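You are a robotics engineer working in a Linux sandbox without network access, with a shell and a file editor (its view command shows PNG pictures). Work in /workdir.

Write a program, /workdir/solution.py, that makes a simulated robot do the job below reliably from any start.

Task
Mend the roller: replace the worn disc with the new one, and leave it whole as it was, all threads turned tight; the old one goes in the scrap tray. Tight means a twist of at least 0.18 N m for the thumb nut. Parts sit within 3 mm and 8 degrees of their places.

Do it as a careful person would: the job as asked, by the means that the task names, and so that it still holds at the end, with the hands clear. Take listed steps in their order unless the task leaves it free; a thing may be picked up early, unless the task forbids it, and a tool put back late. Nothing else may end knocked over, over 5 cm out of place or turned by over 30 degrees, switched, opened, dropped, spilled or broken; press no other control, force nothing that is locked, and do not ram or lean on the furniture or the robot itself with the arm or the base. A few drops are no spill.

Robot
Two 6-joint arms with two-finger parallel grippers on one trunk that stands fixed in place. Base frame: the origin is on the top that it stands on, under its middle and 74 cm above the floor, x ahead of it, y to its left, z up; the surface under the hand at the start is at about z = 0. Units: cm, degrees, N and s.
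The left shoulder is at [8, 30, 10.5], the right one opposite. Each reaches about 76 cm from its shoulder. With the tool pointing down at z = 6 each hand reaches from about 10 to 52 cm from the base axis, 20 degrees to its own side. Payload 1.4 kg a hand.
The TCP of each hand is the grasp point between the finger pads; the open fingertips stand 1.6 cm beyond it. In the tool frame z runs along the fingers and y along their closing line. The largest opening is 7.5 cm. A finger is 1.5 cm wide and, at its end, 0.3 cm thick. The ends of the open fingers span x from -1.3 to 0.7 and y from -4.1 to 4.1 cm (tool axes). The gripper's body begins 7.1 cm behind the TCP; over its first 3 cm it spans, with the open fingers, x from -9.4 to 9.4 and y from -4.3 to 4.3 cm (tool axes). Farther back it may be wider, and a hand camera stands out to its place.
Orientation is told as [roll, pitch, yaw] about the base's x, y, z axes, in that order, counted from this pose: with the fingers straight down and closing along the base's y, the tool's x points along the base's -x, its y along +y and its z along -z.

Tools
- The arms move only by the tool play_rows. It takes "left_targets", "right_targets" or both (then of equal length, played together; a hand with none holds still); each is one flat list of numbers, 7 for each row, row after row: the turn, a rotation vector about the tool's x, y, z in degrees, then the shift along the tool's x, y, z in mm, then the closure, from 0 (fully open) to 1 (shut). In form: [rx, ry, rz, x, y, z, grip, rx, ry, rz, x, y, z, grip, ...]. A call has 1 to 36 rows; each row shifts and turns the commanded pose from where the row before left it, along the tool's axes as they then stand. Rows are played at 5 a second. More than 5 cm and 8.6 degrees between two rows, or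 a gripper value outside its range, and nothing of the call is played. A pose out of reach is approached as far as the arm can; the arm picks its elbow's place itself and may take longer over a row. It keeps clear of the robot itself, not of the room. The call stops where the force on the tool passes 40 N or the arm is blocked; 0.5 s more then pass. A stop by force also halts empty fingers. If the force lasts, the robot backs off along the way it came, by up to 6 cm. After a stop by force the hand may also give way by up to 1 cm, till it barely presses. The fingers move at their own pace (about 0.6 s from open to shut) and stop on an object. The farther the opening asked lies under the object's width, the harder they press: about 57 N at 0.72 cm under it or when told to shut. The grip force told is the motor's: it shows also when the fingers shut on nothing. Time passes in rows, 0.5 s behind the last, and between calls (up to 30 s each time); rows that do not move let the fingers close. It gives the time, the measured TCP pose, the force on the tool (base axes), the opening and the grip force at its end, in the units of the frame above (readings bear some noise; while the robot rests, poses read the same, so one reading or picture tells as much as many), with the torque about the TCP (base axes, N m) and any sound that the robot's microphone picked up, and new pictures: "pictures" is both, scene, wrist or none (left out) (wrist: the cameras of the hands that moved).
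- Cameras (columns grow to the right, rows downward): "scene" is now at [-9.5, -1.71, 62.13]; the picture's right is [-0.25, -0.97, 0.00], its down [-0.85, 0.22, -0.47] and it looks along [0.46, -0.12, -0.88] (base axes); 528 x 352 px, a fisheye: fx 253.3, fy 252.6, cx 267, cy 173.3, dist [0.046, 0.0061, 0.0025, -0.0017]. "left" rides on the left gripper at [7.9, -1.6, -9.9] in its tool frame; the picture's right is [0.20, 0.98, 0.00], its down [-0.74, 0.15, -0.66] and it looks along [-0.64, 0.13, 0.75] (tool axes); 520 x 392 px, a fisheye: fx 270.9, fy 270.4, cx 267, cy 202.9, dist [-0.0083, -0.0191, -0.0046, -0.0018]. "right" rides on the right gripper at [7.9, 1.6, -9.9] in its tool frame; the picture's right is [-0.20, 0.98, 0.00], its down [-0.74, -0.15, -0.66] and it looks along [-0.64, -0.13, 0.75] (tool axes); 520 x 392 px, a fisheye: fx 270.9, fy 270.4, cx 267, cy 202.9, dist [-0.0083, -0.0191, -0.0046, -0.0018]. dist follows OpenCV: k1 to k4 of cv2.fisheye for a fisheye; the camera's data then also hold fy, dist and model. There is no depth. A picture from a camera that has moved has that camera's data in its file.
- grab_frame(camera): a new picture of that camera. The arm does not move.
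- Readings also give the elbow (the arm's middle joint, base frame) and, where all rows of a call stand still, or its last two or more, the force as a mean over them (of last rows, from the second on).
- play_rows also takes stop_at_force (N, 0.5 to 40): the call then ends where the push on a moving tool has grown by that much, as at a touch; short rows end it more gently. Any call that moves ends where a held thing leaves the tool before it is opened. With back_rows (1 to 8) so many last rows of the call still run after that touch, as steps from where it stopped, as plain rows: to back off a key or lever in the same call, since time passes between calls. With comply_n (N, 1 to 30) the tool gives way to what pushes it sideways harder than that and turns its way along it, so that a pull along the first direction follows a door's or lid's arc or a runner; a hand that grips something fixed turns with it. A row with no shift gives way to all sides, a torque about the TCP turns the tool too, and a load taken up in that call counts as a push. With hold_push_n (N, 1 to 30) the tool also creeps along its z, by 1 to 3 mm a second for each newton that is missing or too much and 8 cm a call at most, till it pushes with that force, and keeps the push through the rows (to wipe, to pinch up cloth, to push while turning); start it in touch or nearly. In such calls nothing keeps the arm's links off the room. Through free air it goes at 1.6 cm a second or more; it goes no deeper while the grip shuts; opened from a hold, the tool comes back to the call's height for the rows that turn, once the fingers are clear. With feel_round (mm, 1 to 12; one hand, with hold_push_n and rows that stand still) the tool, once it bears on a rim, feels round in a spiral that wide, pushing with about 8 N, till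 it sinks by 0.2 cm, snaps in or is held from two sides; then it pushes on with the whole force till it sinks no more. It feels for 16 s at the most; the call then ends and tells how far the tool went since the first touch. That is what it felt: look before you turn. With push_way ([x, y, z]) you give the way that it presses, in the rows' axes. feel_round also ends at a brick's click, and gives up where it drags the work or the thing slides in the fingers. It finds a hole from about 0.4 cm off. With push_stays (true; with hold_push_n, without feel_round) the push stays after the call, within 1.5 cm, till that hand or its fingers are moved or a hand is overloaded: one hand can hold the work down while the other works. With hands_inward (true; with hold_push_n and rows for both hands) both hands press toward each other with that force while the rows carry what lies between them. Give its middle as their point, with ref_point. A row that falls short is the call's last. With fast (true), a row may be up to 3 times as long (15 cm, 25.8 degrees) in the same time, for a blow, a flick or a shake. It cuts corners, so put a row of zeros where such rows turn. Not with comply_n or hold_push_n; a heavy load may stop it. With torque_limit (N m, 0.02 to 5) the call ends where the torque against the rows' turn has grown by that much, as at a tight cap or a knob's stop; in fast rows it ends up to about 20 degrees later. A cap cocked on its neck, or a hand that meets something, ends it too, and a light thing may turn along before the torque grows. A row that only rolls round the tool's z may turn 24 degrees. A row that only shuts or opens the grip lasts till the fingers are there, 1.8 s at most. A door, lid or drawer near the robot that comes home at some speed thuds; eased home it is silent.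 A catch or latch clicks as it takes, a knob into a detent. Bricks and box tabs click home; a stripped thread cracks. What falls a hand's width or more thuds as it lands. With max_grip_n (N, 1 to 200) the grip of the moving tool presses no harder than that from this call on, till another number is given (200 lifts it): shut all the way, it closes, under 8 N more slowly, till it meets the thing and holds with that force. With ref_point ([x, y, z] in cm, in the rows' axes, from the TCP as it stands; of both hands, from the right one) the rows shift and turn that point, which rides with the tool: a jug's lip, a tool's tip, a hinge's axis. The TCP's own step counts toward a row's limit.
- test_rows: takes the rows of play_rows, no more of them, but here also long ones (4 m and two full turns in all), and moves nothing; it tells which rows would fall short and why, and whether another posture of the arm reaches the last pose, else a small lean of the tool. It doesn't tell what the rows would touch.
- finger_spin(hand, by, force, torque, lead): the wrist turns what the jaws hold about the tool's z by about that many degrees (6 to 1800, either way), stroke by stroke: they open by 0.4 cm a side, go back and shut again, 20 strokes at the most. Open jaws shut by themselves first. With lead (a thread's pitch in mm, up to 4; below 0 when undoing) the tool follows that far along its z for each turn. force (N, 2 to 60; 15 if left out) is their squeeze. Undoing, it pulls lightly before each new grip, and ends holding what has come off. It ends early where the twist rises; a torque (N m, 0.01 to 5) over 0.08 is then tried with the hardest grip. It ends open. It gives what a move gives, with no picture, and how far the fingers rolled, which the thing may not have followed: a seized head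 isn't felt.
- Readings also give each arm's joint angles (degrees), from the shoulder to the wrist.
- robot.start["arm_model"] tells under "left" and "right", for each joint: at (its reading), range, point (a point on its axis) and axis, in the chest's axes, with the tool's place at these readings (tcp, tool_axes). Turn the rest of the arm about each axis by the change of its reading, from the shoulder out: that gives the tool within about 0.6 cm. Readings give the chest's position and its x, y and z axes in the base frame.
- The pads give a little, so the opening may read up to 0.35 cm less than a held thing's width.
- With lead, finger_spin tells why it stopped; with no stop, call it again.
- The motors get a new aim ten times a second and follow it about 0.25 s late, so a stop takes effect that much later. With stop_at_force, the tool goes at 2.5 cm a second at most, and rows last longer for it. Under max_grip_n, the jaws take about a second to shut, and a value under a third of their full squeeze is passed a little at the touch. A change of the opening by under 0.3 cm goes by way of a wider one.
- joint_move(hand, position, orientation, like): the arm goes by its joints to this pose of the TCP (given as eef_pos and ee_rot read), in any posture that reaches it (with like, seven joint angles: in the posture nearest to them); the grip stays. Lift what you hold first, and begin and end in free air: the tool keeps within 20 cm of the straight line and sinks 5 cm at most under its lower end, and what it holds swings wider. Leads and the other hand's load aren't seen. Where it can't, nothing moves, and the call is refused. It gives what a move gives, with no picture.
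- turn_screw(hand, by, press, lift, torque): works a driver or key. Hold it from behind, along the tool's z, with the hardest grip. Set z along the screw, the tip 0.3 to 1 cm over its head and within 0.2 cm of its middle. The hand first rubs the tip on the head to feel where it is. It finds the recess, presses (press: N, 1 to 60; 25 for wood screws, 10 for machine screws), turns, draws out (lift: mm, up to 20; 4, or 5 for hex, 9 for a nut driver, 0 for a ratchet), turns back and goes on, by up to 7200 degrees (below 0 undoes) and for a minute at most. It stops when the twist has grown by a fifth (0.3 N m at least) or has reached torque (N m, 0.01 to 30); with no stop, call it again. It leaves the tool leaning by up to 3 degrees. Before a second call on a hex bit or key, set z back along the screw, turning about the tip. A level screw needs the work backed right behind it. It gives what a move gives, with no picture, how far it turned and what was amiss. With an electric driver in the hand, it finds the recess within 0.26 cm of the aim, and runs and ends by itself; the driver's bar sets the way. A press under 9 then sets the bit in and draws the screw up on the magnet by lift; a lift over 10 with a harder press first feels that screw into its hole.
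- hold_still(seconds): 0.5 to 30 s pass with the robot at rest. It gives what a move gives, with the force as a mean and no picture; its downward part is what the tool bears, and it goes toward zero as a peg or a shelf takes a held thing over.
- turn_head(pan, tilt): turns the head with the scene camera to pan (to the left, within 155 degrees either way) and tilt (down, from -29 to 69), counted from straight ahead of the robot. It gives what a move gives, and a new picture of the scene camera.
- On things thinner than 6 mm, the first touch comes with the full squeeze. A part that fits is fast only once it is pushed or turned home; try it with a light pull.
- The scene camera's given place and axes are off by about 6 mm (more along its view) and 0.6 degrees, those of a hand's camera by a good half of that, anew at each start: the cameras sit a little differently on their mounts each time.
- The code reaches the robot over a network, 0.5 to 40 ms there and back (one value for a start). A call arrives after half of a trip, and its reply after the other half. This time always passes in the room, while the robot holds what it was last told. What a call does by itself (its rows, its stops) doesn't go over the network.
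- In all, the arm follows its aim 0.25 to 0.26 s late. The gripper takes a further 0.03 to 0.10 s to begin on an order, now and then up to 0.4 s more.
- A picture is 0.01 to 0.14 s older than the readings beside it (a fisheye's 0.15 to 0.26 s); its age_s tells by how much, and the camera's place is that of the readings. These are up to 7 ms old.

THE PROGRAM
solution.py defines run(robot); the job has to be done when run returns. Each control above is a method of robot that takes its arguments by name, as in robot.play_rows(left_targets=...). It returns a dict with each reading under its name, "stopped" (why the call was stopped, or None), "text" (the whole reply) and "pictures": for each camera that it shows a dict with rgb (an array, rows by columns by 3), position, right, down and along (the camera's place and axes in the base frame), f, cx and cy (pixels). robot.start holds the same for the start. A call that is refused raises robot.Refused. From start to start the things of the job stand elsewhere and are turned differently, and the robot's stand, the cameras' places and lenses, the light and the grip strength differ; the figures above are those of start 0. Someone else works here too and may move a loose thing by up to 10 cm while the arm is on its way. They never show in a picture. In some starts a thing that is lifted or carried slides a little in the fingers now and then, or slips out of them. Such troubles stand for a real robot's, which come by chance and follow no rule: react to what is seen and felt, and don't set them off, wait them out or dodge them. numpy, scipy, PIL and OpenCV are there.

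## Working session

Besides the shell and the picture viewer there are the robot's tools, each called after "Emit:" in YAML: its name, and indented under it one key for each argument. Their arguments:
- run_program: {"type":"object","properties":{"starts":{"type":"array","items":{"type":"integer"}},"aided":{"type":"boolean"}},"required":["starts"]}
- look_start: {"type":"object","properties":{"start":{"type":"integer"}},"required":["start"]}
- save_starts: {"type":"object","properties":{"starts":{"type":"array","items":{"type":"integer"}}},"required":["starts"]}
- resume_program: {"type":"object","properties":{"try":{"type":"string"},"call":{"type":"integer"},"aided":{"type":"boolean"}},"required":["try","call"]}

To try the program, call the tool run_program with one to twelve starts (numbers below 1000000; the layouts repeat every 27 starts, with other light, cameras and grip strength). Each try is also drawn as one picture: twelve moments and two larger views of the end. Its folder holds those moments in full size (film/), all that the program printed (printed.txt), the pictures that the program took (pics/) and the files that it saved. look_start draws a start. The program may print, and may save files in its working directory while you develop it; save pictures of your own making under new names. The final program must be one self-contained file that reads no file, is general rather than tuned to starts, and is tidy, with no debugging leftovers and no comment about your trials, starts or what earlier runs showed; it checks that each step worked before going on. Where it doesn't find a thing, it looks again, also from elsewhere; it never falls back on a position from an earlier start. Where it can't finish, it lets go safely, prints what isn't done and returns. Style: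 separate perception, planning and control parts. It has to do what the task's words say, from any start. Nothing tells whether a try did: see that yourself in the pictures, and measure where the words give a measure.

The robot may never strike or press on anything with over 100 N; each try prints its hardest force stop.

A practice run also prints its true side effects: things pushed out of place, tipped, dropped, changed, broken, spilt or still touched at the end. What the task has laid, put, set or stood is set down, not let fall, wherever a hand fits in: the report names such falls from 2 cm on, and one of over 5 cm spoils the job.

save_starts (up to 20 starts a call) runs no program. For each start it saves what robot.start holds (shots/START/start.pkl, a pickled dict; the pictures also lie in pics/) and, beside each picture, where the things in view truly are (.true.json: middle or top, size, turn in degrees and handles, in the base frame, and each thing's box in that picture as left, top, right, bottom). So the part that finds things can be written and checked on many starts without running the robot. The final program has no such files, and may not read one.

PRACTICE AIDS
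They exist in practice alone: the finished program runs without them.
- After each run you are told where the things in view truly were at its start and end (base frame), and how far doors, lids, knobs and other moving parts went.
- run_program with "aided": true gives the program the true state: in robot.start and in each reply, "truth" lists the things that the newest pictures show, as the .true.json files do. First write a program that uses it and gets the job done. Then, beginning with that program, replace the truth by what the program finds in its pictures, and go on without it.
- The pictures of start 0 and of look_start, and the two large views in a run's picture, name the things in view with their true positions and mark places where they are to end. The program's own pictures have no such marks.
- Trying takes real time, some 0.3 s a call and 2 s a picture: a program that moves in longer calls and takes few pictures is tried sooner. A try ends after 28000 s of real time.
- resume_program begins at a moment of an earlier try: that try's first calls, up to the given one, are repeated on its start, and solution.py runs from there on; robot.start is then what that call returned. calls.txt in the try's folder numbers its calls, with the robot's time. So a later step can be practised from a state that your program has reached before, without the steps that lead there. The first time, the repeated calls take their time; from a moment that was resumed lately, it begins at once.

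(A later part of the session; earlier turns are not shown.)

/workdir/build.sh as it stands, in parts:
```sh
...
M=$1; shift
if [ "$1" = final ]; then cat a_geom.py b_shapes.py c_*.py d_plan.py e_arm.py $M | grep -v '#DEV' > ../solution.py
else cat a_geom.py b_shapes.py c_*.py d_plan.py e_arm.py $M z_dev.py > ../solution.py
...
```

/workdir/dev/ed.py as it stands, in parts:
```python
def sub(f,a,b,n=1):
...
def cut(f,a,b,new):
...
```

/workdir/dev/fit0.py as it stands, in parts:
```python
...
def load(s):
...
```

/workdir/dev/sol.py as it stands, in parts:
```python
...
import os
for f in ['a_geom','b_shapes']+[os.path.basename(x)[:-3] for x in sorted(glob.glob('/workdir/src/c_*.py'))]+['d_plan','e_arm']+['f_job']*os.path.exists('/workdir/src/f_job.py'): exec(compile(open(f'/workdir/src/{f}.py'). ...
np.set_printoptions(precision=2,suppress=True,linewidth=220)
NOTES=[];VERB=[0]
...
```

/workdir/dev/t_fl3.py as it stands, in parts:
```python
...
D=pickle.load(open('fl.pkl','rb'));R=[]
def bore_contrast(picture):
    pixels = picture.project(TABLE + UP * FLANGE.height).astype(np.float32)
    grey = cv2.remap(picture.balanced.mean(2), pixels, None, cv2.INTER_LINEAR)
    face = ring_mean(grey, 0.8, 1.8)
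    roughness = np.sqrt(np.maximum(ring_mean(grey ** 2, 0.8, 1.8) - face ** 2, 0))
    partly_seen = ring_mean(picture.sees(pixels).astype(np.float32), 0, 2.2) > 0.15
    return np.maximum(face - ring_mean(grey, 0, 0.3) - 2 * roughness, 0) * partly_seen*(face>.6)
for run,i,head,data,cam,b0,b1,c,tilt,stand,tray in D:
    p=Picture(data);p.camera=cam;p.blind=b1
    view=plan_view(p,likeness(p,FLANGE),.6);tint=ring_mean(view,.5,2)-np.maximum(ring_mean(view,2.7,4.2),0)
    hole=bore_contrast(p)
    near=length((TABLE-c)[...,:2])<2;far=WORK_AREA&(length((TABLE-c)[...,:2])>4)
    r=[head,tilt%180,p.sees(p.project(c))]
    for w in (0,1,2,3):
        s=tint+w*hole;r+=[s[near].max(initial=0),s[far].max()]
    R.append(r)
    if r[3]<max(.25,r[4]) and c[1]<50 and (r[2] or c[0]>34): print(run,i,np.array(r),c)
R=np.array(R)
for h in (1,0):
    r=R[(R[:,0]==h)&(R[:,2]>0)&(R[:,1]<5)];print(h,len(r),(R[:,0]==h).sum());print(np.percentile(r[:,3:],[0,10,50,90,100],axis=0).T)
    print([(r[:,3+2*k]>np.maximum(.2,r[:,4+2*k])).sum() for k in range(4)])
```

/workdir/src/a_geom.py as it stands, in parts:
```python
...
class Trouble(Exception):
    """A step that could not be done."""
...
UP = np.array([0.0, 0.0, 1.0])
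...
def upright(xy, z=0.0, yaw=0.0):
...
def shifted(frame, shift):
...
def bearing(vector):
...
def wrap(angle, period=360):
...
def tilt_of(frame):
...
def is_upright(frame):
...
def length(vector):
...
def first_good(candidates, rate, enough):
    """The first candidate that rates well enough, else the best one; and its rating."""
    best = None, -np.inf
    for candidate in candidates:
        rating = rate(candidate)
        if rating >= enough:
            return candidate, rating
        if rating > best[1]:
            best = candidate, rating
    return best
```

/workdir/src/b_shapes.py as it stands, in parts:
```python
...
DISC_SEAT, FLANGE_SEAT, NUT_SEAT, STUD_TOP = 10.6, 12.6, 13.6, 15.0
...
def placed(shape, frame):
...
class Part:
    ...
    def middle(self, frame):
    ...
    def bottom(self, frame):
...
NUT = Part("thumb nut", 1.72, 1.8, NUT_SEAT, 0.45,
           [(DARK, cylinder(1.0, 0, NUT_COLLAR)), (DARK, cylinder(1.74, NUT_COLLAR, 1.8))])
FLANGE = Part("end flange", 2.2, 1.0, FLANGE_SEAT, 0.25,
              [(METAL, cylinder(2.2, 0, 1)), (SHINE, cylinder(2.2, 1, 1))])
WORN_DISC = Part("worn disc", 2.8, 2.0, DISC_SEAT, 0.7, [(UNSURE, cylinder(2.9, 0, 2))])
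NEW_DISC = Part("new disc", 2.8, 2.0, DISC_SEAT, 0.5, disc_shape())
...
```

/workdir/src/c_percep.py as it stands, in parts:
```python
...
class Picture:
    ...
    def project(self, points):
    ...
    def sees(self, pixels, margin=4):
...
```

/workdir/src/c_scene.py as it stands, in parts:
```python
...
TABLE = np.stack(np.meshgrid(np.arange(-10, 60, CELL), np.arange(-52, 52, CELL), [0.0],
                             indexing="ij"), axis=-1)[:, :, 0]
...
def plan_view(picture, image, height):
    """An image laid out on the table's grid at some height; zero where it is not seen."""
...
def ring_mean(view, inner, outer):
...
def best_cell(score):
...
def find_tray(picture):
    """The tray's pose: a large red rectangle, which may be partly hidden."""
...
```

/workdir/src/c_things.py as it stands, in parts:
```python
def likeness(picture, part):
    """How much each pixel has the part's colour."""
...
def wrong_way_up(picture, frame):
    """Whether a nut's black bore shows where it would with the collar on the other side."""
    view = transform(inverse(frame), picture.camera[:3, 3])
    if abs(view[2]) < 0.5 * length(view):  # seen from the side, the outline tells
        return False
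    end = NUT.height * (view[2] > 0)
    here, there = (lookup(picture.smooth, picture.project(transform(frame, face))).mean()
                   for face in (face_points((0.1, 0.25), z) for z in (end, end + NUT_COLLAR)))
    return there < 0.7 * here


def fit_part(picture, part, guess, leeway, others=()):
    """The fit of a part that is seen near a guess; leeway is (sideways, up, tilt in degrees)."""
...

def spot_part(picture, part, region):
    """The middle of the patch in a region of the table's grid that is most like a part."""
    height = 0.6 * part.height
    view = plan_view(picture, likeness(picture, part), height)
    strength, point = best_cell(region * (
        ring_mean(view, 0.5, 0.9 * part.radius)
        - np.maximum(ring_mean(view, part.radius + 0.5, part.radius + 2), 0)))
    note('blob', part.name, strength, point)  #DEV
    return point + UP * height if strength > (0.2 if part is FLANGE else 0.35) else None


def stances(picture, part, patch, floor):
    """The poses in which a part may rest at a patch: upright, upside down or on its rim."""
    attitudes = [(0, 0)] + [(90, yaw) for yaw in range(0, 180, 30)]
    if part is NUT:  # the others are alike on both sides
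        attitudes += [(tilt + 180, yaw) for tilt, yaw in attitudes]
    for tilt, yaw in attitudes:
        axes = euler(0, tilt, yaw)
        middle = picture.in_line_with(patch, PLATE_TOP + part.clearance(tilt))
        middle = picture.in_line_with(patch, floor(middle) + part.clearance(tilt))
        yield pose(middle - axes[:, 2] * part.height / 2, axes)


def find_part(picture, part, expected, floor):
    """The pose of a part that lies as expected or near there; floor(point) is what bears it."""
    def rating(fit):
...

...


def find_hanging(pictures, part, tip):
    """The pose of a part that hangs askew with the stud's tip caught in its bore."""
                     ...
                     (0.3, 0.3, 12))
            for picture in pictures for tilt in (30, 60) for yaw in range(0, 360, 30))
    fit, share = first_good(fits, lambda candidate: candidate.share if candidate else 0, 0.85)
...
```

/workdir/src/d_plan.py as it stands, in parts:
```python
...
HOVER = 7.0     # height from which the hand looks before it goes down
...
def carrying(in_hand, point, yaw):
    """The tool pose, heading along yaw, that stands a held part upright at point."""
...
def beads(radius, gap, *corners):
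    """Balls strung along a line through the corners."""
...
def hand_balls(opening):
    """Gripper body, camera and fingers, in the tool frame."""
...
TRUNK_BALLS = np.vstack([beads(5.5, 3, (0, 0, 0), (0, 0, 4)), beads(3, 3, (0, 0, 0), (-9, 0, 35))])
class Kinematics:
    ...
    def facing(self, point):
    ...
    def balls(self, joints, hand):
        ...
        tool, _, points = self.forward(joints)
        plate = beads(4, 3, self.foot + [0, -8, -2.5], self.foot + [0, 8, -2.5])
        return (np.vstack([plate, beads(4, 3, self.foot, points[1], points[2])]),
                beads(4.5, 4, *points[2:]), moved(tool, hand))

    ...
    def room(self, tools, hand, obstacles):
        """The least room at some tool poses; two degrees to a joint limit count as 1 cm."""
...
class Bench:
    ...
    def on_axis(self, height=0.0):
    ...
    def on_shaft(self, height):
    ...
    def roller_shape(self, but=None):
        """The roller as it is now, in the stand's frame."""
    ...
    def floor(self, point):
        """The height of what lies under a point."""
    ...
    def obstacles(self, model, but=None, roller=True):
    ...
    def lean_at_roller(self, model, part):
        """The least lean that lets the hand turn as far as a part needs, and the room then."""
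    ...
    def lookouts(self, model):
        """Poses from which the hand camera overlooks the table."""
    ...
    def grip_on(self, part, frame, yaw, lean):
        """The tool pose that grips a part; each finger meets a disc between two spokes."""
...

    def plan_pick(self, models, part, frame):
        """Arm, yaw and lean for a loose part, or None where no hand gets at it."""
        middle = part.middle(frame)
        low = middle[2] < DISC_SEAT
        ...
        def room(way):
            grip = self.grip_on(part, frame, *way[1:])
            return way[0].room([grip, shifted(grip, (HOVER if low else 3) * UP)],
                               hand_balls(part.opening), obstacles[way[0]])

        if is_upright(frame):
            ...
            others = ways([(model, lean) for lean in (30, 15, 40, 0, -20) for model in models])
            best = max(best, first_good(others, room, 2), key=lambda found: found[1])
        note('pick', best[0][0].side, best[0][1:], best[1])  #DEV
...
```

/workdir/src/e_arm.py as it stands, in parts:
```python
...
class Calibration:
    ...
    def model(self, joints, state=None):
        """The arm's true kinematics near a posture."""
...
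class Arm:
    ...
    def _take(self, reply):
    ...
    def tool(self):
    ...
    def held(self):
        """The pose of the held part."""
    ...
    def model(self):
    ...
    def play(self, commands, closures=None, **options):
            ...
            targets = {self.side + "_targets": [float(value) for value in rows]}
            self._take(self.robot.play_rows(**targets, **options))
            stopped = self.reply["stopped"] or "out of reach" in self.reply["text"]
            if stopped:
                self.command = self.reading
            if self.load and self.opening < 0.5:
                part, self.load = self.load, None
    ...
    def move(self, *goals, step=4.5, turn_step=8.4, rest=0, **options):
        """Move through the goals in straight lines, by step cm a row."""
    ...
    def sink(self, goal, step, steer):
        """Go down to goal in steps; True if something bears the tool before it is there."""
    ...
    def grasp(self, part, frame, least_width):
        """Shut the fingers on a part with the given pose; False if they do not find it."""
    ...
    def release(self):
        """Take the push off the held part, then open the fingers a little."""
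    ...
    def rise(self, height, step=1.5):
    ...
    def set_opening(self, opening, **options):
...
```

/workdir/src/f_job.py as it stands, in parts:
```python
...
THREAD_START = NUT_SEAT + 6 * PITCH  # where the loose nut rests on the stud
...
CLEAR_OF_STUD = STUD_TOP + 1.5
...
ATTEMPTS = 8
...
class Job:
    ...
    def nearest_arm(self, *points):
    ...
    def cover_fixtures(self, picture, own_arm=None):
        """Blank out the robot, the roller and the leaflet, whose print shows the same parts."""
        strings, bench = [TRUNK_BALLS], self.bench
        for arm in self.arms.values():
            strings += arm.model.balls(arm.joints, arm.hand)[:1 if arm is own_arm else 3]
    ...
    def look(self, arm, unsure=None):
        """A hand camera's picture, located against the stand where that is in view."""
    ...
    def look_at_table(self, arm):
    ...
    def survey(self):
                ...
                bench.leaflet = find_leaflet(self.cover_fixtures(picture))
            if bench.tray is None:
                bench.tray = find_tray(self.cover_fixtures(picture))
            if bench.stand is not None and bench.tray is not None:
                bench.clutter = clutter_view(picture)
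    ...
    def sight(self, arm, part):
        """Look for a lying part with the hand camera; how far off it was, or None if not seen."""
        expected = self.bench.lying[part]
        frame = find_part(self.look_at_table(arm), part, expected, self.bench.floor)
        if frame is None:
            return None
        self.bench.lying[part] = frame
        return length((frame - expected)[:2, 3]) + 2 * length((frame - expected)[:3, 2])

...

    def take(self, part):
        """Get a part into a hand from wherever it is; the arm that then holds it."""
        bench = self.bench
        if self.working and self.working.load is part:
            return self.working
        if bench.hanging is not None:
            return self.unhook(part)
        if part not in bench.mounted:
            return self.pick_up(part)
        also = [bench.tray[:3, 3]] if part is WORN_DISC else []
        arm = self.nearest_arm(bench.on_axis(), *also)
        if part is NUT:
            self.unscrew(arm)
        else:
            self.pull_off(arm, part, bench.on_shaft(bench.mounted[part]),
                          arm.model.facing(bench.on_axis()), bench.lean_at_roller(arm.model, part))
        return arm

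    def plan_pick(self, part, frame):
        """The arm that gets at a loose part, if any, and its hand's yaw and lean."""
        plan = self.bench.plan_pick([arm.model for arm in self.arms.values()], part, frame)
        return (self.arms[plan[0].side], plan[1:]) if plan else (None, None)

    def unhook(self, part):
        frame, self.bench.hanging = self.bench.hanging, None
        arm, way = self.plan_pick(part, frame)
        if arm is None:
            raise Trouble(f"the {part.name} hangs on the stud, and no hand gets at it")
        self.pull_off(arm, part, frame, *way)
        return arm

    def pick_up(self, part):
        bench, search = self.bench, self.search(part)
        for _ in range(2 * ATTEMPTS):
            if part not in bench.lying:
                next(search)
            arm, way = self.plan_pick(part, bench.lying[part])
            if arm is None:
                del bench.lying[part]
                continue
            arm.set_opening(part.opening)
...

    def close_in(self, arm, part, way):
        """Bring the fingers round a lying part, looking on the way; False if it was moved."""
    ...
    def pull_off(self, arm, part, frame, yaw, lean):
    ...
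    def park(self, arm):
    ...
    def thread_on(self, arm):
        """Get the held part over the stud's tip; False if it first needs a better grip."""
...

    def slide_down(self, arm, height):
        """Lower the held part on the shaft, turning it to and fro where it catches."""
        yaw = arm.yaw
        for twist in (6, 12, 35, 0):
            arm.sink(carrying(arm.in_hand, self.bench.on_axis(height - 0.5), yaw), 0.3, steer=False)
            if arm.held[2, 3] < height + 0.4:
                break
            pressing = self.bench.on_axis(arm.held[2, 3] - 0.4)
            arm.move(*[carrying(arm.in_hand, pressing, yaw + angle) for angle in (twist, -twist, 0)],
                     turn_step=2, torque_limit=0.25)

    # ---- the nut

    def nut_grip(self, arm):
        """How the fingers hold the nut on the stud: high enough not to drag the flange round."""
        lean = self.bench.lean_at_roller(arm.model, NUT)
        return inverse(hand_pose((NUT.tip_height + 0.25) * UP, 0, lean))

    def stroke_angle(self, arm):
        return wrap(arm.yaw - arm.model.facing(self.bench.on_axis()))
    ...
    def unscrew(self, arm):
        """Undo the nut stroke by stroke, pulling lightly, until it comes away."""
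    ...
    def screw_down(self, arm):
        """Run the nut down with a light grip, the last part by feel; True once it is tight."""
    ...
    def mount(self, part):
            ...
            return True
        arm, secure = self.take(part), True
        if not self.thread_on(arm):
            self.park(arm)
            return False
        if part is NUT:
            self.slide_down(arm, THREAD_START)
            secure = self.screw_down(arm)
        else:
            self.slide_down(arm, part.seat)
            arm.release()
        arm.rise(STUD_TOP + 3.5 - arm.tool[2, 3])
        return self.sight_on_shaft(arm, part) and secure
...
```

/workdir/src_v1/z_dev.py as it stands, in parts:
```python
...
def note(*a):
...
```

```bash
cd /workdir/dev; cat > /tmp/e1.py <<'E'
from ed import *
# 1
sub('c_things.py','''    if abs(view[2]) < 0.5 * length(view):  # seen from the side, the outline tells
        return False
''','''    if not 0.5 < abs(view[2]) / length(view) < 0.87:  # the bore is out of sight, or seen through
        return False
''')
# 2
sub('c_things.py','for tilt in (30, 60) for yaw','for tilt in (30, 60, 90) for yaw')
# 4
cut('c_things.py','def spot_part(','def stances(','''def bore_contrast(picture):
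    """For each cell, how much darker it is than a pale, even face round it."""
    pixels = picture.project(TABLE + UP * FLANGE.height).astype(np.float32)
    grey = cv2.remap(picture.balanced.mean(2), pixels, None, cv2.INTER_LINEAR)
    face = ring_mean(grey, 0.8, 1.8)
    roughness = np.sqrt(np.maximum(ring_mean(grey ** 2, 0.8, 1.8) - face ** 2, 0))
    contrast = np.maximum(face - ring_mean(grey, 0, 0.3) - 2 * roughness, 0)
    seen = ring_mean(picture.sees(pixels).astype(np.float32), 0, FLANGE.radius)
    return contrast * (face > 0.6) * (seen > 0.15)


def spot_part(picture, part, region):
    """The middle of the patch in a region of the table's grid that is most like a part."""
    height = 0.6 * part.height
    view = plan_view(picture, likeness(picture, part), height)
    score = (ring_mean(view, 0.5, 0.9 * part.radius)
             - np.maximum(ring_mean(view, part.radius + 0.5, part.radius + 2), 0))
    if part is FLANGE:  # its colour is faint
        score += 2 * bore_contrast(picture)
    strength, point = best_cell(region * score)
    note('blob', part.name, strength, point)  #DEV
    return point + UP * height if strength > (0.2 if part is FLANGE else 0.35) else None


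''')
# 3
cut('c_things.py','def find_part(','def find_hanging(','''def find_part(picture, part, guesses, floor, others):
    """The pose of a part that lies about as one of the guesses; floor(point) is what bears it."""
    def rating(fit):
        if fit is None or part is NUT and wrong_way_up(picture, fit.frame):
            return 0
        gap = part.bottom(fit.frame) - floor(part.middle(fit.frame))
        return fit.share - np.clip(abs(gap) - 0.15, 0, 0.35)

    best = None, 0
    for leeway, enough in (((0.5, 0.4, 0.5), 0.6), ((0.6, 0.6, 20), 0)):
        fits = (fit_part(picture, part, guess, leeway, others) for guess in guesses)
        best = better(best, first_good(fits, rating, 0.9 if part is NUT else 0.6))
        if best[1] > enough:
            note('FOUND', part.name, best[1], part.middle(best[0].frame), tilt_of(best[0].frame), bearing(best[0].frame[:, 2]))  #DEV
            return best[0].frame
    return None


''')
sub('a_geom.py','''            best = candidate, rating
    return best
''','''            best = candidate, rating
    return best


def better(*rated):
    return max(rated, key=lambda candidate_and_rating: candidate_and_rating[1])
''')
sub('d_plan.py','best = max(best, first_good(others, room, 2), key=lambda found: found[1])','best = better(best, first_good(others, room, 2))')
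sub('f_job.py','''        """Blank out the robot, the roller and the leaflet, whose print shows the same parts."""
        strings, bench = [TRUNK_BALLS], self.bench
''','''        """A copy without the robot, the roller and the leaflet, which pictures the same parts."""
        picture, strings, bench = copy(picture), [TRUNK_BALLS], self.bench
''')
sub('f_job.py','''            if bench.tray is None:
                bench.tray = find_tray(self.cover_fixtures(picture))
''','''            picture = self.cover_fixtures(picture)
            if bench.tray is None:
                bench.tray = find_tray(picture)
''')
sub('f_job.py','''        expected = self.bench.lying[part]
        frame = find_part(self.look_at_table(arm), part, expected, self.bench.floor)
        if frame is None:
            return None
        self.bench.lying[part] = frame
''','''        bench, picture, expected = self.bench, self.look(arm), self.bench.lying[part]
        patch = spot_part(self.cover_fixtures(picture, arm), part,
                          length(TABLE - expected[:3, 3]) < 12)
        guesses = [] if patch is None else list(stances(picture, part, patch, bench.floor))
        guesses = guesses + [expected] if part is WORN_DISC else [expected] + guesses
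        frame = find_part(picture, part, guesses, bench.floor,
                          placed(bench.roller_shape(), bench.stand))
        if frame is None:
            return None
        bench.lying[part] = frame
''')
E
PYTHONPATH=. python3 /tmp/e1.py; cat t_find.py | head -50; ./ln.sh 018_start9 286 345 ' l t| r t|route|register' | head -70
```

```text
from sol import *
for r in sys.argv[1:]:
  for i,p,c,T in looks(r):
    if c['mounted'] and len(c['mounted'])>2: continue
    p.cover(placed(STAND+[(UNSURE,cylinder(2.9,10,15))],c['stand']),3)
    if 'roller leaflet' in T: p.cover(placed(LEAFLET,T['roller leaflet']@pose([-9.65,0,0])),0)
    for part in (NUT,FLANGE,NEW_DISC,WORN_DISC):
        if c['load']==part.name: continue
        F=T.get(part.name);vis=0 if F is None or F[2,3]>1 else p.sees(p.project(transform(F,face_points([part.radius],part.height)))).mean()
        NOTES.clear();f=find_part(p,part)
        if f is None and vis<.7: continue
        e=None if f is None or F is None else np.r_[f[:3,3]-F[:3,3],wrap(pp(f)[5]-pp(F)[5],60)*(part is NEW_DISC)]
        bad=e is None or length(e[:2])>.7 or abs(e[3])>3
        if bad or part is WORN_DISC: print(r[4:],i,part.name,'vis %.1f'%vis,'d %.0f'%(0 if F is None else length(F[:3,3]-p.camera[:3,3])),e,None if f is None else f[:3,3],[('%.2f'%n[2],) if n[0]=='blob' else (n[2],'%.2f %.2f'%n[3:5]) for n in NOTES])
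[288] TRUTH end flange [15.1, 3.9, 2.2] -45.00 90
[288] blob end flange 0.46 [21.5 9.75 0. ]
[288] fit end flange 7 0.05 -0.03 [11.94 7.9 0.03 0.02 0.09 57.16] [-0.06 -0.1 0.03] 
[288] fit end flange 13 0.13 0.44 [21.48 9.61 -0.07 -0.03 0. 0. ] [-0.12 -0.09 -0.07] 
[288] fit end flange 10 0.11 0.38 [ 19.26 10.26 2.22 -111.96 90. -120.06] [-0.07 -0.29 0.02] 
[288] fit end flange 8 0.10 0.50 [ 19.3 10.28 2.15 -162.01 90. -125.88] [-0.1 -0.02 -0.05] 
[288] fit end flange 10 0.13 0.60 [ 19.66 10.63 2.14 179.83 89.99 -126.8 ] [ 0.08 0.52 -0.06] 
[288] fit end flange 15 0.19 0.63 [ 20.19 10.65 2.31 -178.4 89.98 -80.37] [0.36 0.61 0.11] 
[288] fit end flange 12 0.11 0.58 [ 20.26 10.24 2.31 157.63 90. -88.22] [0.18 0.13 0.11] 
[288] fit end flange 9 0.08 0.49 [ 20.39 10.21 2.3 164.93 90. -47.08] [ 0.12 -0.09 0.1 ] 
[288] fit end flange 7 0.05 -0.03 [11.91 7.86 0.07 5.14 5.12 57.42] [-0.09 -0.14 0.07] 
[288] fit end flange 13 0.13 0.44 [21.62 9.55 0.09 -7.57 -2.62 0.23] [ 0.02 -0.15 0.09] 
[288] fit end flange 9 0.08 0.38 [19.24 10.26 2.22 97.45 86.5 90.23] [-0.09 -0.29 0.02] 
[288] fit end flange 8 0.10 0.52 [ 19.24 10.3 2.07 152.43 87.79 -171.41] [-0.15 0.01 -0.13] 
[288] fit end flange 25 0.33 0.62 [ 20.11 11.22 2.44 152.97 76.22 -131.45] [0.53 1.11 0.24] 
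[288] fit end flange 20 0.19 0.74 [ 20.25 10.91 2.42 170.54 82.05 -98.76] [0.42 0.87 0.22] 
[288] fit end flange 12 0.11 0.56 [ 20.3 10.27 2.4 -8.3 86.44 104.18] [0.22 0.16 0.2 ] 
[288] fit end flange 10 0.09 0.48 [ 20.47 10.21 2.44 178.09 84.59 -31.5 ] [ 0.2 -0.09 0.24] 
[292] . turn_head
[292] blob end flange 0.20 [38. 16.75 0. ]
[293] . turn_head
[293] blob end flange 0.16 [40.5 17.75 0. ]
[294] . turn_head
[294] blob end flange 0.41 [36.75 16. 0. ]
[294] pick left ((-74.49447272134155), 40) 0.25
[297] TRUTH roller leaflet [46.1, -4.2, 13.3] -88.00 0
[297] blob end flange 0.00 [45.25 11.75 0. ]
[297] fit end flange 28 0.28 -0.11 [36.67 15.93 -0.06 -0.03 0.02 -0. ] [-0.08 -0.07 -0.06] 
[297] fit end flange 29 0.29 -0.10 [36.65 15.87 -0.06 -1.95 1.48 -0.05] [-0.1 -0.13 -0.06] 
[301] blob end flange 0.32 [13.25 1. 0. ]
[301] pick left ((-45.968403768620476), 40) 0.07
[304] blob end flange 0.33 [21. 9.75 0. ]
[304] fit end flange 13 0.11 -0.30 [13.11 1.03 -0.16 0.01 0.01 0. ] [-0.14 0.03 -0.16] 
[304] fit end flange 8 0.08 0.38 [21.29 9.58 0.12 0.01 -0. -0. ] [ 0.11 -0.17 0.12] 
[304] fit end flange 18 0.12 0.23 [ 17.69 9.3 2.17 159.8 90. 150.41] [ 0. -0.43 -0.03] 
[304] fit end flange 19 0.14 0.34 [17.73 9.29 2.12 14.39 90. 48.76] [-0.03 -0.18 -0.08] 
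[304] fit end flange 18 0.14 0.37 [17.96 9.38 2.24 0.41 89.99 59.62] [0.02 0.09 0.04] 
[304] fit end flange 15 0.16 0.47 [ 18.16 9.43 2.17 179.81 89.99 -88.91] [-0.03 0.2 -0.03] 
[304] fit end flange 14 0.11 0.36 [ 18.43 9.08 2.15 -9.25 89.99 111.12] [-0.02 -0.21 -0.05] 
[304] fit end flange 16 0.12 0.26 [ 18.6 9. 2.15 155.51 90. -47.76] [-0.02 -0.48 -0.05] 
[304] fit end flange 15 0.12 -0.30 [13.13 1.17 -0.17 3.29 -8.55 -0.26] [-0.12 0.17 -0.17] 
[304] fit end flange 9 0.08 0.41 [21.15 9.83 -0.03 -2.69 -4.69 0.2 ] [-0.03 0.08 -0.03] 
[304] fit end flange 19 0.13 0.23 [ 17.66 9.32 2.2 176.76 83.52 169.3 ] [-0.03 -0.41 0. ] 
[304] fit end flange 19 0.14 0.33 [ 17.74 9.18 2.07 -133.69 86.26 -99.2 ] [-0.02 -0.3 -0.13] 
[304] fit end flange 21 0.16 0.38 [ 17.93 9.44 2.28 -11.7 86.53 47.94] [-0.02 0.15 0.08] 
[304] fit end flange 13 0.14 0.44 [ 18.18 9.31 2.19 -177.45 87.1 -88.2 ] [-0.01 0.08 -0.01] 
[304] fit end flange 16 0.12 0.38 [ 18.37 9.31 2.04 0.85 74.18 121.25] [-0.07 0.02 -0.16] 
[304] fit end flange 19 0.18 0.26 [ 18.7 9.03 2.33 173.24 79.37 -23.5 ] [ 0.08 -0.44 0.13] 
[308] blob end flange 0.34 [ 14. -33.5 0. ]
[308] pick right ((46.310536267105206), -20) -0.02
[312] blob end flange 0.08 [ 10.25 -42.5 0. ]
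[312] fit end flange 6 0.08 -0.05 [ 14.07 -33.41 0.03 -0. 0. -0. ] [0.07 0.09 0.03] 
[312] fit end flange 8 0.10 -0.04 [ 14.07 -33.43 0.07 -2.19 -0.99 -0.01] [0.07 0.07 0.07] 
[317] blob end flange 0.39 [ 0.25 -23.25 0. ]
[317] pick right ((190.46801626017884), -20) -0.99
[319] blob end flange 0.23 [22.25 9. 0. ]
[319] pick left ((-102.28015577692162), 15) 1.32
[322] blob end flange 0.08 [21. 8.75 0. ]
[322] fit end flange 17 0.13 0.02 [22.02 8.65 0.26 0.04 -0.03 -0. ] [-0.23 -0.35 0.26] 
[322] fit end flange 14 0.11 -0.02 [21.97 8.59 0.3 19.59 -3.65 -0.66] [-0.28 -0.41 0.3 ] 
[326] blob end flange 0.41 [39.5 7. 0. ]
[326] pick left ((-14.483836234454074), 40) -1.80
[329] blob end flange 0.10 [ 13.75 -41.75 0. ]
[331] blob end flange 0.33 [26.25 35.25 0. ]
[331] pick left ((14.507939715604886), 15) 3.16
[335] blob end flange 0.07 [23. 29.25 0. ]
[335] fit end flange 0 0.00 -0.09 [26.25 35.25 0. 0. 0. 0. ] [0. 0. 0.] 
[335] fit end flange 0 0.00 -0.09 [26.25 35.25 0. 0. 0. 0. ] [0. 0. 0.] 
[340] blob end flange 0.22 [16.75 10.25 0. ]
[340] pick left ((-141.452556315328), 15) 2.14
```

```bash
cd /workdir/dev; cat > /tmp/e2.py <<'E'
from ed import *
# 7
sub('e_arm.py','''            self._take(self.robot.play_rows(**targets, **options))
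''','''            width = self.opening
            self._take(self.robot.play_rows(**targets, **options))
''')
sub('e_arm.py','if self.load and self.opening < 0.5:','if self.load and self.opening < max(width / 2, 0.5):')
# 5
sub('d_plan.py','''        plate = beads(4, 3, self.foot + [0, -8, -2.5], self.foot + [0, 8, -2.5])
        return (np.vstack([plate, beads(4, 3, self.foot, points[1], points[2])]),
''','''        plate = beads(4, 3, self.foot + [0, -8, -2.5], self.foot + [0, 8, -2.5])
        return (np.vstack([plate, beads(6, 3, self.foot, points[1]), beads(4, 3, *points[1:3])]),
''')
sub('d_plan.py','''    def plan_pick(self, models, part, frame):
        """Arm, yaw and lean for a loose part, or None where no hand gets at it."""
''','''    def plan_pick(self, models, part, frame, failed):
        """Arm, yaw and lean for a loose part, unlike the failed ones; None if it is out of reach."""
''')
sub('d_plan.py','''            grip = self.grip_on(part, frame, *way[1:])
            return way[0].room([grip, shifted(grip, (HOVER if low else 3) * UP)],
                               hand_balls(part.opening), obstacles[way[0]])
''','''            model, yaw, lean = way
            grip = self.grip_on(part, frame, yaw, lean)
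            least = model.room([grip, shifted(grip, (HOVER if low else 3) * UP)],
                               hand_balls(part.opening), obstacles[model])
            tries = sum(side == model.side and abs(wrap(yaw - other)) < 25 for side, other in failed)
            return min(least, 0.3 / tries) if tries else least
''')
cut('f_job.py','    def take(self, part):','    def close_in(','''    def take(self, part):
        """Get a part into a hand from wherever it is; the arm that then holds it."""
        bench = self.bench
        if self.working and self.working.load is part:
            return self.working
        if bench.hanging is not None:
            self.unhook(part)
        if part not in bench.mounted:
            return self.pick_up(part)
        also = [bench.tray[:3, 3]] if part is WORN_DISC else []
        arm = self.nearest_arm(bench.on_axis(), *also)
        if part is NUT:
            self.unscrew(arm)
        else:
            self.pull_off(arm, part, bench.on_shaft(bench.mounted[part]),
                          arm.model.facing(bench.on_axis()), bench.lean_at_roller(arm.model, part))
        return arm

    def plan_pick(self, part, frame, failed=()):
        """The arm that gets at a loose part, if any, and its hand's yaw and lean."""
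        plan = self.bench.plan_pick([arm.model for arm in self.arms.values()], part, frame, failed)
        return (self.arms[plan[0].side], plan[1:]) if plan else (None, None)

    def unhook(self, part):
        """Take a part that hangs askew off the stud, and put it on the table."""
        frame, self.bench.hanging = self.bench.hanging, None
        arm, way = self.plan_pick(part, frame)
        if arm is None:
            raise Trouble(f"the {part.name} hangs on the stud, and no hand gets at it")
        self.pull_off(arm, part, frame, *way)
        self.park(arm)

    def pick_up(self, part):
        """Pick a part up from the table; one that lies askew is first stood upright."""
        bench, search, failed = self.bench, self.search(part), []
        for _ in range(3 * ATTEMPTS):
            if part not in bench.lying:
                next(search)
            arm, way = self.plan_pick(part, bench.lying[part], failed)
            if arm is None:
                del bench.lying[part]
                continue
            arm.set_opening(part.opening)
            if self.close_in(arm, part, way):
                if arm.grasp(part, bench.lying[part], part.height - 0.4):
                    frame = bench.lying.pop(part)
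                    arm.rise(HOVER)
                    if is_upright(frame):
                        return arm
                    self.park(arm)
                    search = self.search(part)
                    continue
                failed.append((arm.side, way[0]))
            arm.set_opening(part.opening)
            arm.rise(max(0, HOVER + 2 - arm.tool[2, 3]))
        raise Trouble(f"the {part.name} could not be picked up")

''')
# 6
cut('f_job.py','    def slide_down(','    # ---- the nut','''    def slide_down(self, arm, height):
        """Lower the held part on the shaft, turning it where it catches; False if it is stuck."""
        yaw = arm.yaw

        def at(level, angle=0):
            return carrying(arm.in_hand, self.bench.on_axis(level), yaw + angle)

        for twist in (6, 12, 35, 0):
            arm.sink(at(height - 0.5), 0.3, steer=False)
            if arm.held[2, 3] < height + 0.4:
                return True
            arm.move(*[at(arm.held[2, 3] - 0.4, angle) for angle in (twist, -twist, 0)],
                     turn_step=2, torque_limit=0.25)
        if arm.held[2, 3] < STUD_TOP - 1.2:  # it cannot fall off, and may drop home once let go
            return True
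        arm.move(at(CLEAR_OF_STUD), step=0.5)
        return False

''')
cut('f_job.py','        arm, secure = self.take(part), True\n','        arm.rise(STUD_TOP + 3.5','''        arm, secure = self.take(part), True
        height = THREAD_START if part is NUT else part.seat
        if not (self.thread_on(arm) and self.slide_down(arm, height)):
            self.park(arm)
            return False
        if part is NUT:
            secure = self.screw_down(arm)
        else:
            arm.release()
''')
E
PYTHONPATH=. python3 /tmp/e2.py; cd ..; sed -i 's/^_SEED=0/_SEED=0/' src/x9.py; ./build.sh "f_job.py x9.py"; cat dev/t_over.py | head -30; cat dev/t_survey.py | head -40
```

```text
from sol import *
import re
class R:
    def __init__(s,st): s.start=st
for run in sorted(glob.glob('../runs/012_*')):
    L=pickle.load(open(run+'/log.pkl','rb'));H=[l for l in L if l[0]=='turn_head']
    k=int(re.findall(r'\[(\d+)\] OVERVIEW',open(run+'/notes.txt').read())[0])
    J=Job(R(L[0][2]));b=J.bench;out=[]
    for n,kw,r in H[:1]+L[k+2:k+5]:
        for A in J.arms.values(): A._take(r)
        p=J.cover_fixtures(Picture(r['pictures']['scene']))
        if b.stand is None:
            b.stand=find_stand(p,b.roller_shape());b.leaflet=find_leaflet(J.cover_fixtures(p));b.mounted={};continue
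        T={t['name']:np.array(t['centre']) for t in r['truth'] if 'centre' in t}
        for part in NUT,FLANGE:
            view = plan_view(p, likeness(p, part), 0.65 * part.height)
            score = WORK_AREA * (ring_mean(view, 0.5, 0.9 * part.radius)- np.maximum(ring_mean(view, part.radius + 0.5, part.radius + 2), 0))
            near=length(TABLE-T.get(part.name,np.full(3,999)))<5
            s,pt=best_cell(score*~near)
            out.append('%s %.2f/%.2f%s'%(part.name[0],(score*near).max(),s,'(%d,%d)'%tuple(pt[:2]) if s>.28 else ''))
    print(run[17:],*out[::2],'|',*out[1::2])
from sol import *
class R:
    def __init__(s,st): s.start=st
for run in sorted(glob.glob('../runs/009_*')):
    L=pickle.load(open(run+'/log.pkl','rb'))
    for n,kw,r in [l for l in L[:8] if l[0]=='turn_head'][:2]:
        J=Job(R(L[0][2]))
        for A in J.arms.values(): A._take(r)
        NOTES.clear();b=J.bench
        p=J.cover_fixtures(Picture(r['pictures']['scene']))
        b.stand=find_stand(p,b.roller_shape());b.leaflet=find_leaflet(J.cover_fixtures(p));b.tray=find_tray(J.cover_fixtures(p));d=find_part(p,NEW_DISC,True)
        print(run[8:],kw['pan'],[(n[0],)+tuple(round(float(x),2) for x in n[1:] if isinstance(x,(int,float,np.floating))) for n in NOTES],None if b.leaflet is None else pp(b.leaflet)[[0,1,5]],None if d is None else pp(d)[:3],[len(list(b.lookouts(A.model))) for A in J.arms.values()])
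print({t['tilt'] for s in range(27) for t in shot(s)[1] if t['name']=='disc'})
```

```bash
cd /workdir/dev; cat >> sol.py <<'E'
import io
class Dummy: pass
def loadjob(d,k=0):
    f=sorted(glob.glob(d+'/ck_*.pkl'))[k];key,n,index,data=pickle.load(open(f,'rb'))
    class U(pickle.Unpickler):
        def persistent_load(s,i): return Dummy() if i=='robot' else globals()[i]
    return U(io.BytesIO(data)).load()
E
cat > /tmp/t.py <<'E'
from sol import *
for d in sorted(glob.glob('/workdir/runs/01[56]_*')):
    J=loadjob(d);b=J.bench;NOTES.clear()
    J.plan_pick(NEW_DISC,b.lying[NEW_DISC])
    print(d[-11:],[len(list(b.lookouts(A.model))) for A in J.arms.values()],[b.lean_at_roller(A.model,NUT) for A in J.arms.values()],NOTES[0][1],'%.1f'%NOTES[0][3],b.lying[NEW_DISC][:2,3])
E
PYTHONPATH=. python3 /tmp/t.py
```

```text
Traceback (most recent call last):
  File "/tmp/t.py", line 1, in <module>
    from sol import *
  File "/workdir/dev/sol.py", line 3, in <module>
    from vw import *
  File "/workdir/dev/vw.py", line 1, in <module>
    import pickle,numpy as np,cv2,sys
ModuleNotFoundError: No module named 'cv2'
```

Emit:
run_program:
  starts: [0,2,6,8,9,10,11,15]
  aided: true

```text
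start 0: the program ran to its end; ended at 461 s after 286 calls; force stops 0; side effects: none; picture: runs/019_start0/film.png
truly, at the start (base frame, cm): disc middle [26.0, 3.0, 6.0], turned -90.0 degrees; disc middle [26.0, 3.0, 8.8], turned -90.0 degrees; disc middle [15.9, -19.4, 1.0], turned 29.0 degrees; end flange middle [26.0, 3.0, 13.1], turned -90.0 degrees; thumb nut middle [26.0, 3.0, 14.5], turned -90.0 degrees; worn disc middle [26.0, 3.0, 11.6], turned -90.0 degrees; roll scrap top [21.2, 24.8, 0.4], turned -111.0 degrees; scrap tray middle [21.2, 24.8, 1.8], turned -111.0 degrees; roller leaflet middle [47.8, 12.3, 13.3], turned -91.0 degrees
truly, at the end (base frame, cm): disc middle [26.0, 3.0, 6.0], turned -90.0 degrees; disc middle [26.0, 3.0, 8.8], turned -90.0 degrees; disc middle [26.0, 3.0, 11.6], turned -90.0 degrees; end flange middle [26.3, -7.2, 1.4], turned -74.0 degrees; thumb nut middle [26.7, -10.9, 0.9], turned -112.0 degrees; worn disc middle [21.4, 24.6, 1.4], turned 45.0 degrees; roll scrap top [21.2, 24.8, 0.4], turned -111.0 degrees; scrap tray middle [21.2, 24.8, 1.8], turned -111.0 degrees; roller leaflet middle [47.8, 12.3, 13.3], turned -91.0 degrees
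the new disc slipped out of the fingers
the end flange slipped out of the fingers
Stopped: the end flange was not found within reach. Not done: fit the end flange; fit and tighten the thumb nut; move the hands clear

start 2: the program ran to its end; ended at 1165 s after 732 calls; force stops 0; side effects: none; picture: runs/019_start2/film.png
truly, at the start (base frame, cm): disc middle [31.0, -2.0, 6.0], turned -90.0 degrees; disc middle [31.0, -2.0, 8.8], turned -90.0 degrees; disc middle [33.5, -19.4, 1.0], turned -134.0 degrees; end flange middle [31.0, -2.0, 13.1], turned -90.0 degrees; thumb nut middle [31.0, -2.0, 14.5], turned -90.0 degrees; worn disc middle [31.0, -2.0, 11.6], turned -90.0 degrees; roll scrap top [28.1, 21.7, 0.4], turned -71.0 degrees; scrap tray middle [28.1, 21.7, 1.8], turned -71.0 degrees; roller leaflet middle [50.5, -2.8, 13.3], turned -92.0 degrees
truly, at the end (base frame, cm): disc middle [31.0, -2.0, 6.0], turned -90.0 degrees; disc middle [31.0, -2.0, 8.8], turned -90.0 degrees; disc middle [31.0, -2.0, 11.6], turned -90.0 degrees; end flange middle [31.1, -2.0, 13.1], turned 117.0 degrees; thumb nut middle [31.0, -2.0, 14.5], turned 22.0 degrees; worn disc middle [28.2, 22.1, 1.4], turned -44.0 degrees; roll scrap top [28.1, 21.7, 0.4], turned -71.0 degrees; scrap tray middle [28.1, 21.7, 1.8], turned -71.0 degrees
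the new disc slipped out of the fingers
the end flange slipped out of the fingers
the end flange slipped out of the fingers
the thumb nut slipped out of the fingers
the thumb nut slipped out of the fingers
The roller is mended, its nut is tight, and the worn disc is in the scrap tray.

start 6: the program ran to its end; ended at 518 s after 368 calls; force stops 0; side effects: none; picture: runs/019_start6/film.png
truly, at the start (base frame, cm): disc middle [31.0, 8.0, 6.0], turned -90.0 degrees; nylon spacer middle [31.0, 8.0, 7.4], turned -90.0 degrees; disc middle [31.0, 8.0, 8.8], turned -90.0 degrees; disc middle [29.6, -7.9, 1.0], turned -132.0 degrees; end flange middle [31.0, 8.0, 13.1], turned -90.0 degrees; thumb nut middle [31.0, 8.0, 14.5], turned -90.0 degrees; worn disc middle [31.0, 8.0, 11.6], turned -90.0 degrees; roll scrap top [23.0, 32.4, 0.4], turned -84.0 degrees; scrap tray middle [23.0, 32.4, 1.8], turned -84.0 degrees; roller leaflet middle [54.6, 6.7, 13.3], turned -95.0 degrees
truly, at the end (base frame, cm): disc middle [31.0, 8.0, 6.0], turned -90.0 degrees; nylon spacer middle [31.0, 8.0, 7.4], turned -90.0 degrees; disc middle [31.0, 8.0, 8.8], turned -90.0 degrees; nylon spacer middle [31.0, 8.0, 10.2], turned -90.0 degrees; disc middle [31.0, 8.0, 11.6], turned -150.0 degrees; end flange middle [30.9, 8.0, 13.1], turned -60.0 degrees; thumb nut middle [38.8, 7.3, 0.9], turned -24.0 degrees; worn disc middle [23.0, 32.4, 1.4], turned 16.0 degrees; roll scrap top [23.0, 32.4, 0.4], turned -84.0 degrees; scrap tray middle [23.0, 32.4, 1.8], turned -84.0 degrees
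the new disc slipped out of the fingers
the end flange slipped out of the fingers
the thumb nut slipped out of the fingers
solution.py:685: UserWarning: Gimbal lock detected. Setting third angle to zero since it is not possible to uniquely determine all angles.
  fits = (fit_part(picture, part, pose(tip + 0.4 * (heading(yaw) - UP), euler(0, tilt, yaw)),
Stopped: the thumb nut could not be picked up. Not done: fit and tighten the thumb nut; move the hands clear

start 8: the program ran to its end; ended at 460 s after 279 calls; force stops 0; side effects: roll flange on the floor; picture: runs/019_start8/film.png
truly, at the start (base frame, cm): disc middle [21.0, 3.0, 6.0], turned -90.0 degrees; disc middle [21.0, 3.0, 8.8], turned -90.0 degrees; disc middle [26.0, -13.7, 1.0], turned 114.0 degrees; end flange middle [21.0, 3.0, 13.1], turned -90.0 degrees; thumb nut middle [21.0, 3.0, 14.5], turned -90.0 degrees; worn disc middle [21.0, 3.0, 11.6], turned -90.0 degrees; roll scrap top [26.0, 29.7, 0.4], turned -88.0 degrees; scrap tray middle [26.0, 29.7, 1.8], turned -88.0 degrees; roller leaflet middle [42.8, -3.4, 13.3], turned -90.0 degrees
truly, at the end (base frame, cm): disc middle [21.0, 3.0, 6.0], turned -90.0 degrees; disc middle [21.0, 3.0, 8.8], turned -90.0 degrees; disc middle [21.0, 3.0, 11.6], turned -32.0 degrees; end flange middle [-93.5, 20.0, -71.8], turned -172.0 degrees; thumb nut middle [17.3, -12.5, 0.9], turned -111.0 degrees; worn disc middle [25.9, 29.7, 1.4], turned -9.0 degrees; roll scrap top [26.0, 29.8, 0.4], turned -88.0 degrees; scrap tray middle [26.0, 29.8, 1.8], turned -88.0 degrees; roller leaflet middle [42.8, -3.4, 13.3], turned -90.0 degrees
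the new disc slipped out of the fingers
the new disc slipped out of the fingers
the end flange slipped out of the fingers
Stopped: the end flange was not found within reach. Not done: fit the end flange; fit and tighten the thumb nut; move the hands clear

start 9: the program ran to its end; ended at 498 s after 295 calls; force stops 0; side effects: none; picture: runs/019_start9/film.png
truly, at the start (base frame, cm): disc middle [21.0, -2.0, 6.0], turned -90.0 degrees; disc middle [21.0, -2.0, 8.8], turned -90.0 degrees; disc middle [29.3, -19.7, 1.0], turned -137.0 degrees; end flange middle [21.0, -2.0, 13.1], turned -90.0 degrees; thumb nut middle [21.0, -2.0, 14.5], turned -90.0 degrees; worn disc middle [21.0, -2.0, 11.6], turned -90.0 degrees; roll scrap top [26.0, 18.8, 0.4], turned -101.0 degrees; scrap tray middle [26.0, 18.8, 1.8], turned -101.0 degrees; roller leaflet middle [46.0, -3.5, 13.3], turned -88.0 degrees
truly, at the end (base frame, cm): disc middle [21.0, -2.0, 6.0], turned -90.0 degrees; nylon spacer middle [21.0, -2.0, 7.4], turned -90.0 degrees; disc middle [21.0, -2.0, 8.8], turned -90.0 degrees; nylon spacer middle [21.0, -2.0, 10.2], turned -90.0 degrees; disc middle [21.0, -2.0, 11.6], turned 150.0 degrees; end flange middle [20.6, -0.4, 14.8], turned -116.0 degrees; thumb nut middle [13.4, 7.6, 0.9], turned -113.0 degrees; worn disc middle [26.2, 18.9, 1.4], turned -50.0 degrees; roll scrap top [26.0, 18.8, 0.4], turned -101.0 degrees; scrap tray middle [26.0, 18.8, 1.8], turned -101.0 degrees; roller leaflet middle [46.1, -4.9, 13.3], turned -88.0 degrees
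the new disc slipped out of the fingers
the new disc slipped out of the fingers
the end flange slipped out of the fingers
Stopped: the end flange was not found within reach. Not done: fit the end flange; fit and tighten the thumb nut; move the hands clear

start 10: the program ran to its end; ended at 457 s after 293 calls; force stops 0; side effects: none; picture: runs/019_start10/film.png
truly, at the start (base frame, cm): disc middle [31.0, 8.0, 6.0], turned -90.0 degrees; disc middle [31.0, 8.0, 8.8], turned -90.0 degrees; disc middle [27.4, -6.1, 1.0], turned 108.0 degrees; end flange middle [31.0, 8.0, 13.1], turned -90.0 degrees; thumb nut middle [31.0, 8.0, 14.5], turned -90.0 degrees; worn disc middle [31.0, 8.0, 11.6], turned -90.0 degrees; roll scrap top [29.5, 34.3, 0.4], turned -66.0 degrees; scrap tray middle [29.5, 34.3, 1.8], turned -66.0 degrees; roller leaflet middle [53.0, 13.9, 13.3], turned -85.0 degrees
truly, at the end (base frame, cm): disc middle [31.0, 8.0, 6.0], turned -90.0 degrees; nylon spacer middle [31.0, 8.0, 7.4], turned -90.0 degrees; disc middle [31.0, 8.0, 8.8], turned -90.0 degrees; nylon spacer middle [31.0, 8.0, 10.2], turned -90.0 degrees; disc middle [31.0, 8.0, 11.6], turned 90.0 degrees; end flange middle [39.7, 17.5, 0.5], turned -175.0 degrees; thumb nut middle [20.0, 0.5, 0.9], turned -133.0 degrees; worn disc middle [29.3, 34.4, 1.4], turned -31.0 degrees; roll scrap top [29.5, 34.3, 0.4], turned -66.0 degrees; scrap tray middle [29.5, 34.3, 1.8], turned -66.0 degrees; roller leaflet middle [53.0, 13.9, 13.3], turned -85.0 degrees
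the new disc slipped out of the fingers
the end flange slipped out of the fingers
the end flange slipped out of the fingers
Stopped: the end flange was not found within reach. Not done: fit the end flange; fit and tighten the thumb nut; move the hands clear

start 11: the program ran to its end; ended at 330 s after 216 calls; force stops 0; side effects: none; picture: runs/019_start11/film.png
truly, at the start (base frame, cm): disc middle [26.0, 3.0, 6.0], turned -90.0 degrees; disc middle [26.0, 3.0, 8.8], turned -90.0 degrees; disc middle [28.6, -14.1, 1.0], turned -131.0 degrees; end flange middle [26.0, 3.0, 13.1], turned -90.0 degrees; thumb nut middle [26.0, 3.0, 14.5], turned -90.0 degrees; worn disc middle [26.0, 3.0, 11.6], turned -90.0 degrees; roll scrap top [28.2, 29.9, 0.4], turned -63.0 degrees; scrap tray middle [28.2, 29.9, 1.8], turned -63.0 degrees; roller leaflet middle [49.5, -10.7, 13.3], turned -97.0 degrees
truly, at the end (base frame, cm): disc middle [26.0, 3.0, 6.0], turned -90.0 degrees; disc middle [26.0, 3.0, 8.8], turned -90.0 degrees; nylon spacer middle [26.0, 3.0, 10.2], turned -90.0 degrees; disc middle [61.2, 17.7, 2.8], turned -5.0 degrees; end flange middle [20.3, -9.9, 0.5], turned -74.0 degrees; thumb nut middle [12.6, 5.8, 0.9], turned -163.0 degrees; worn disc middle [28.2, 30.1, 1.4], turned -19.0 degrees; roll scrap top [28.2, 29.9, 0.4], turned -63.0 degrees; scrap tray middle [28.2, 29.9, 1.8], turned -63.0 degrees; roller leaflet middle [49.5, -10.7, 13.3], turned -97.0 degrees
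the end flange slipped out of the fingers
the new disc slipped out of the fingers
solution.py:685: UserWarning: Gimbal lock detected. Setting third angle to zero since it is not possible to uniquely determine all angles.
  fits = (fit_part(picture, part, pose(tip + 0.4 * (heading(yaw) - UP), euler(0, tilt, yaw)),
Stopped: the new disc was not found within reach. Not done: fit the new disc; fit the end flange; fit and tighten the thumb nut; move the hands clear

start 15: the program ran to its end; ended at 340 s after 209 calls; force stops 0; side effects: none; picture: runs/019_start15/film.png
truly, at the start (base frame, cm): disc middle [31.0, -2.0, 6.0], turned -90.0 degrees; disc middle [31.0, -2.0, 8.8], turned -90.0 degrees; disc middle [25.8, -25.1, 1.0], turned -157.0 degrees; end flange middle [31.0, -2.0, 13.1], turned -90.0 degrees; thumb nut middle [31.0, -2.0, 14.5], turned -90.0 degrees; worn disc middle [31.0, -2.0, 11.6], turned -90.0 degrees; roll scrap top [26.2, 19.2, 0.4], turned -114.0 degrees; scrap tray middle [26.2, 19.2, 1.8], turned -114.0 degrees; roller leaflet middle [54.3, 0.2, 13.3], turned -97.0 degrees
truly, at the end (base frame, cm): disc middle [31.0, -2.0, 6.0], turned -90.0 degrees; nylon spacer middle [31.0, -2.0, 7.4], turned -90.0 degrees; disc middle [31.0, -2.0, 8.8], turned -90.0 degrees; nylon spacer middle [31.0, -2.0, 10.2], turned -90.0 degrees; disc middle [40.7, -12.1, 2.8], turned 159.0 degrees; end flange middle [28.5, -15.3, 0.5], turned -134.0 degrees; thumb nut middle [18.4, 0.7, 0.9], turned -112.0 degrees; worn disc middle [26.3, 19.2, 1.4], turned -45.0 degrees; roll scrap top [26.2, 19.2, 0.4], turned -114.0 degrees; scrap tray middle [26.2, 19.2, 1.8], turned -114.0 degrees
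the new disc slipped out of the fingers
Stopped: the new disc was not found within reach. Not done: fit the new disc; fit the end flange; fit and tighten the thumb nut; move the hands clear
```

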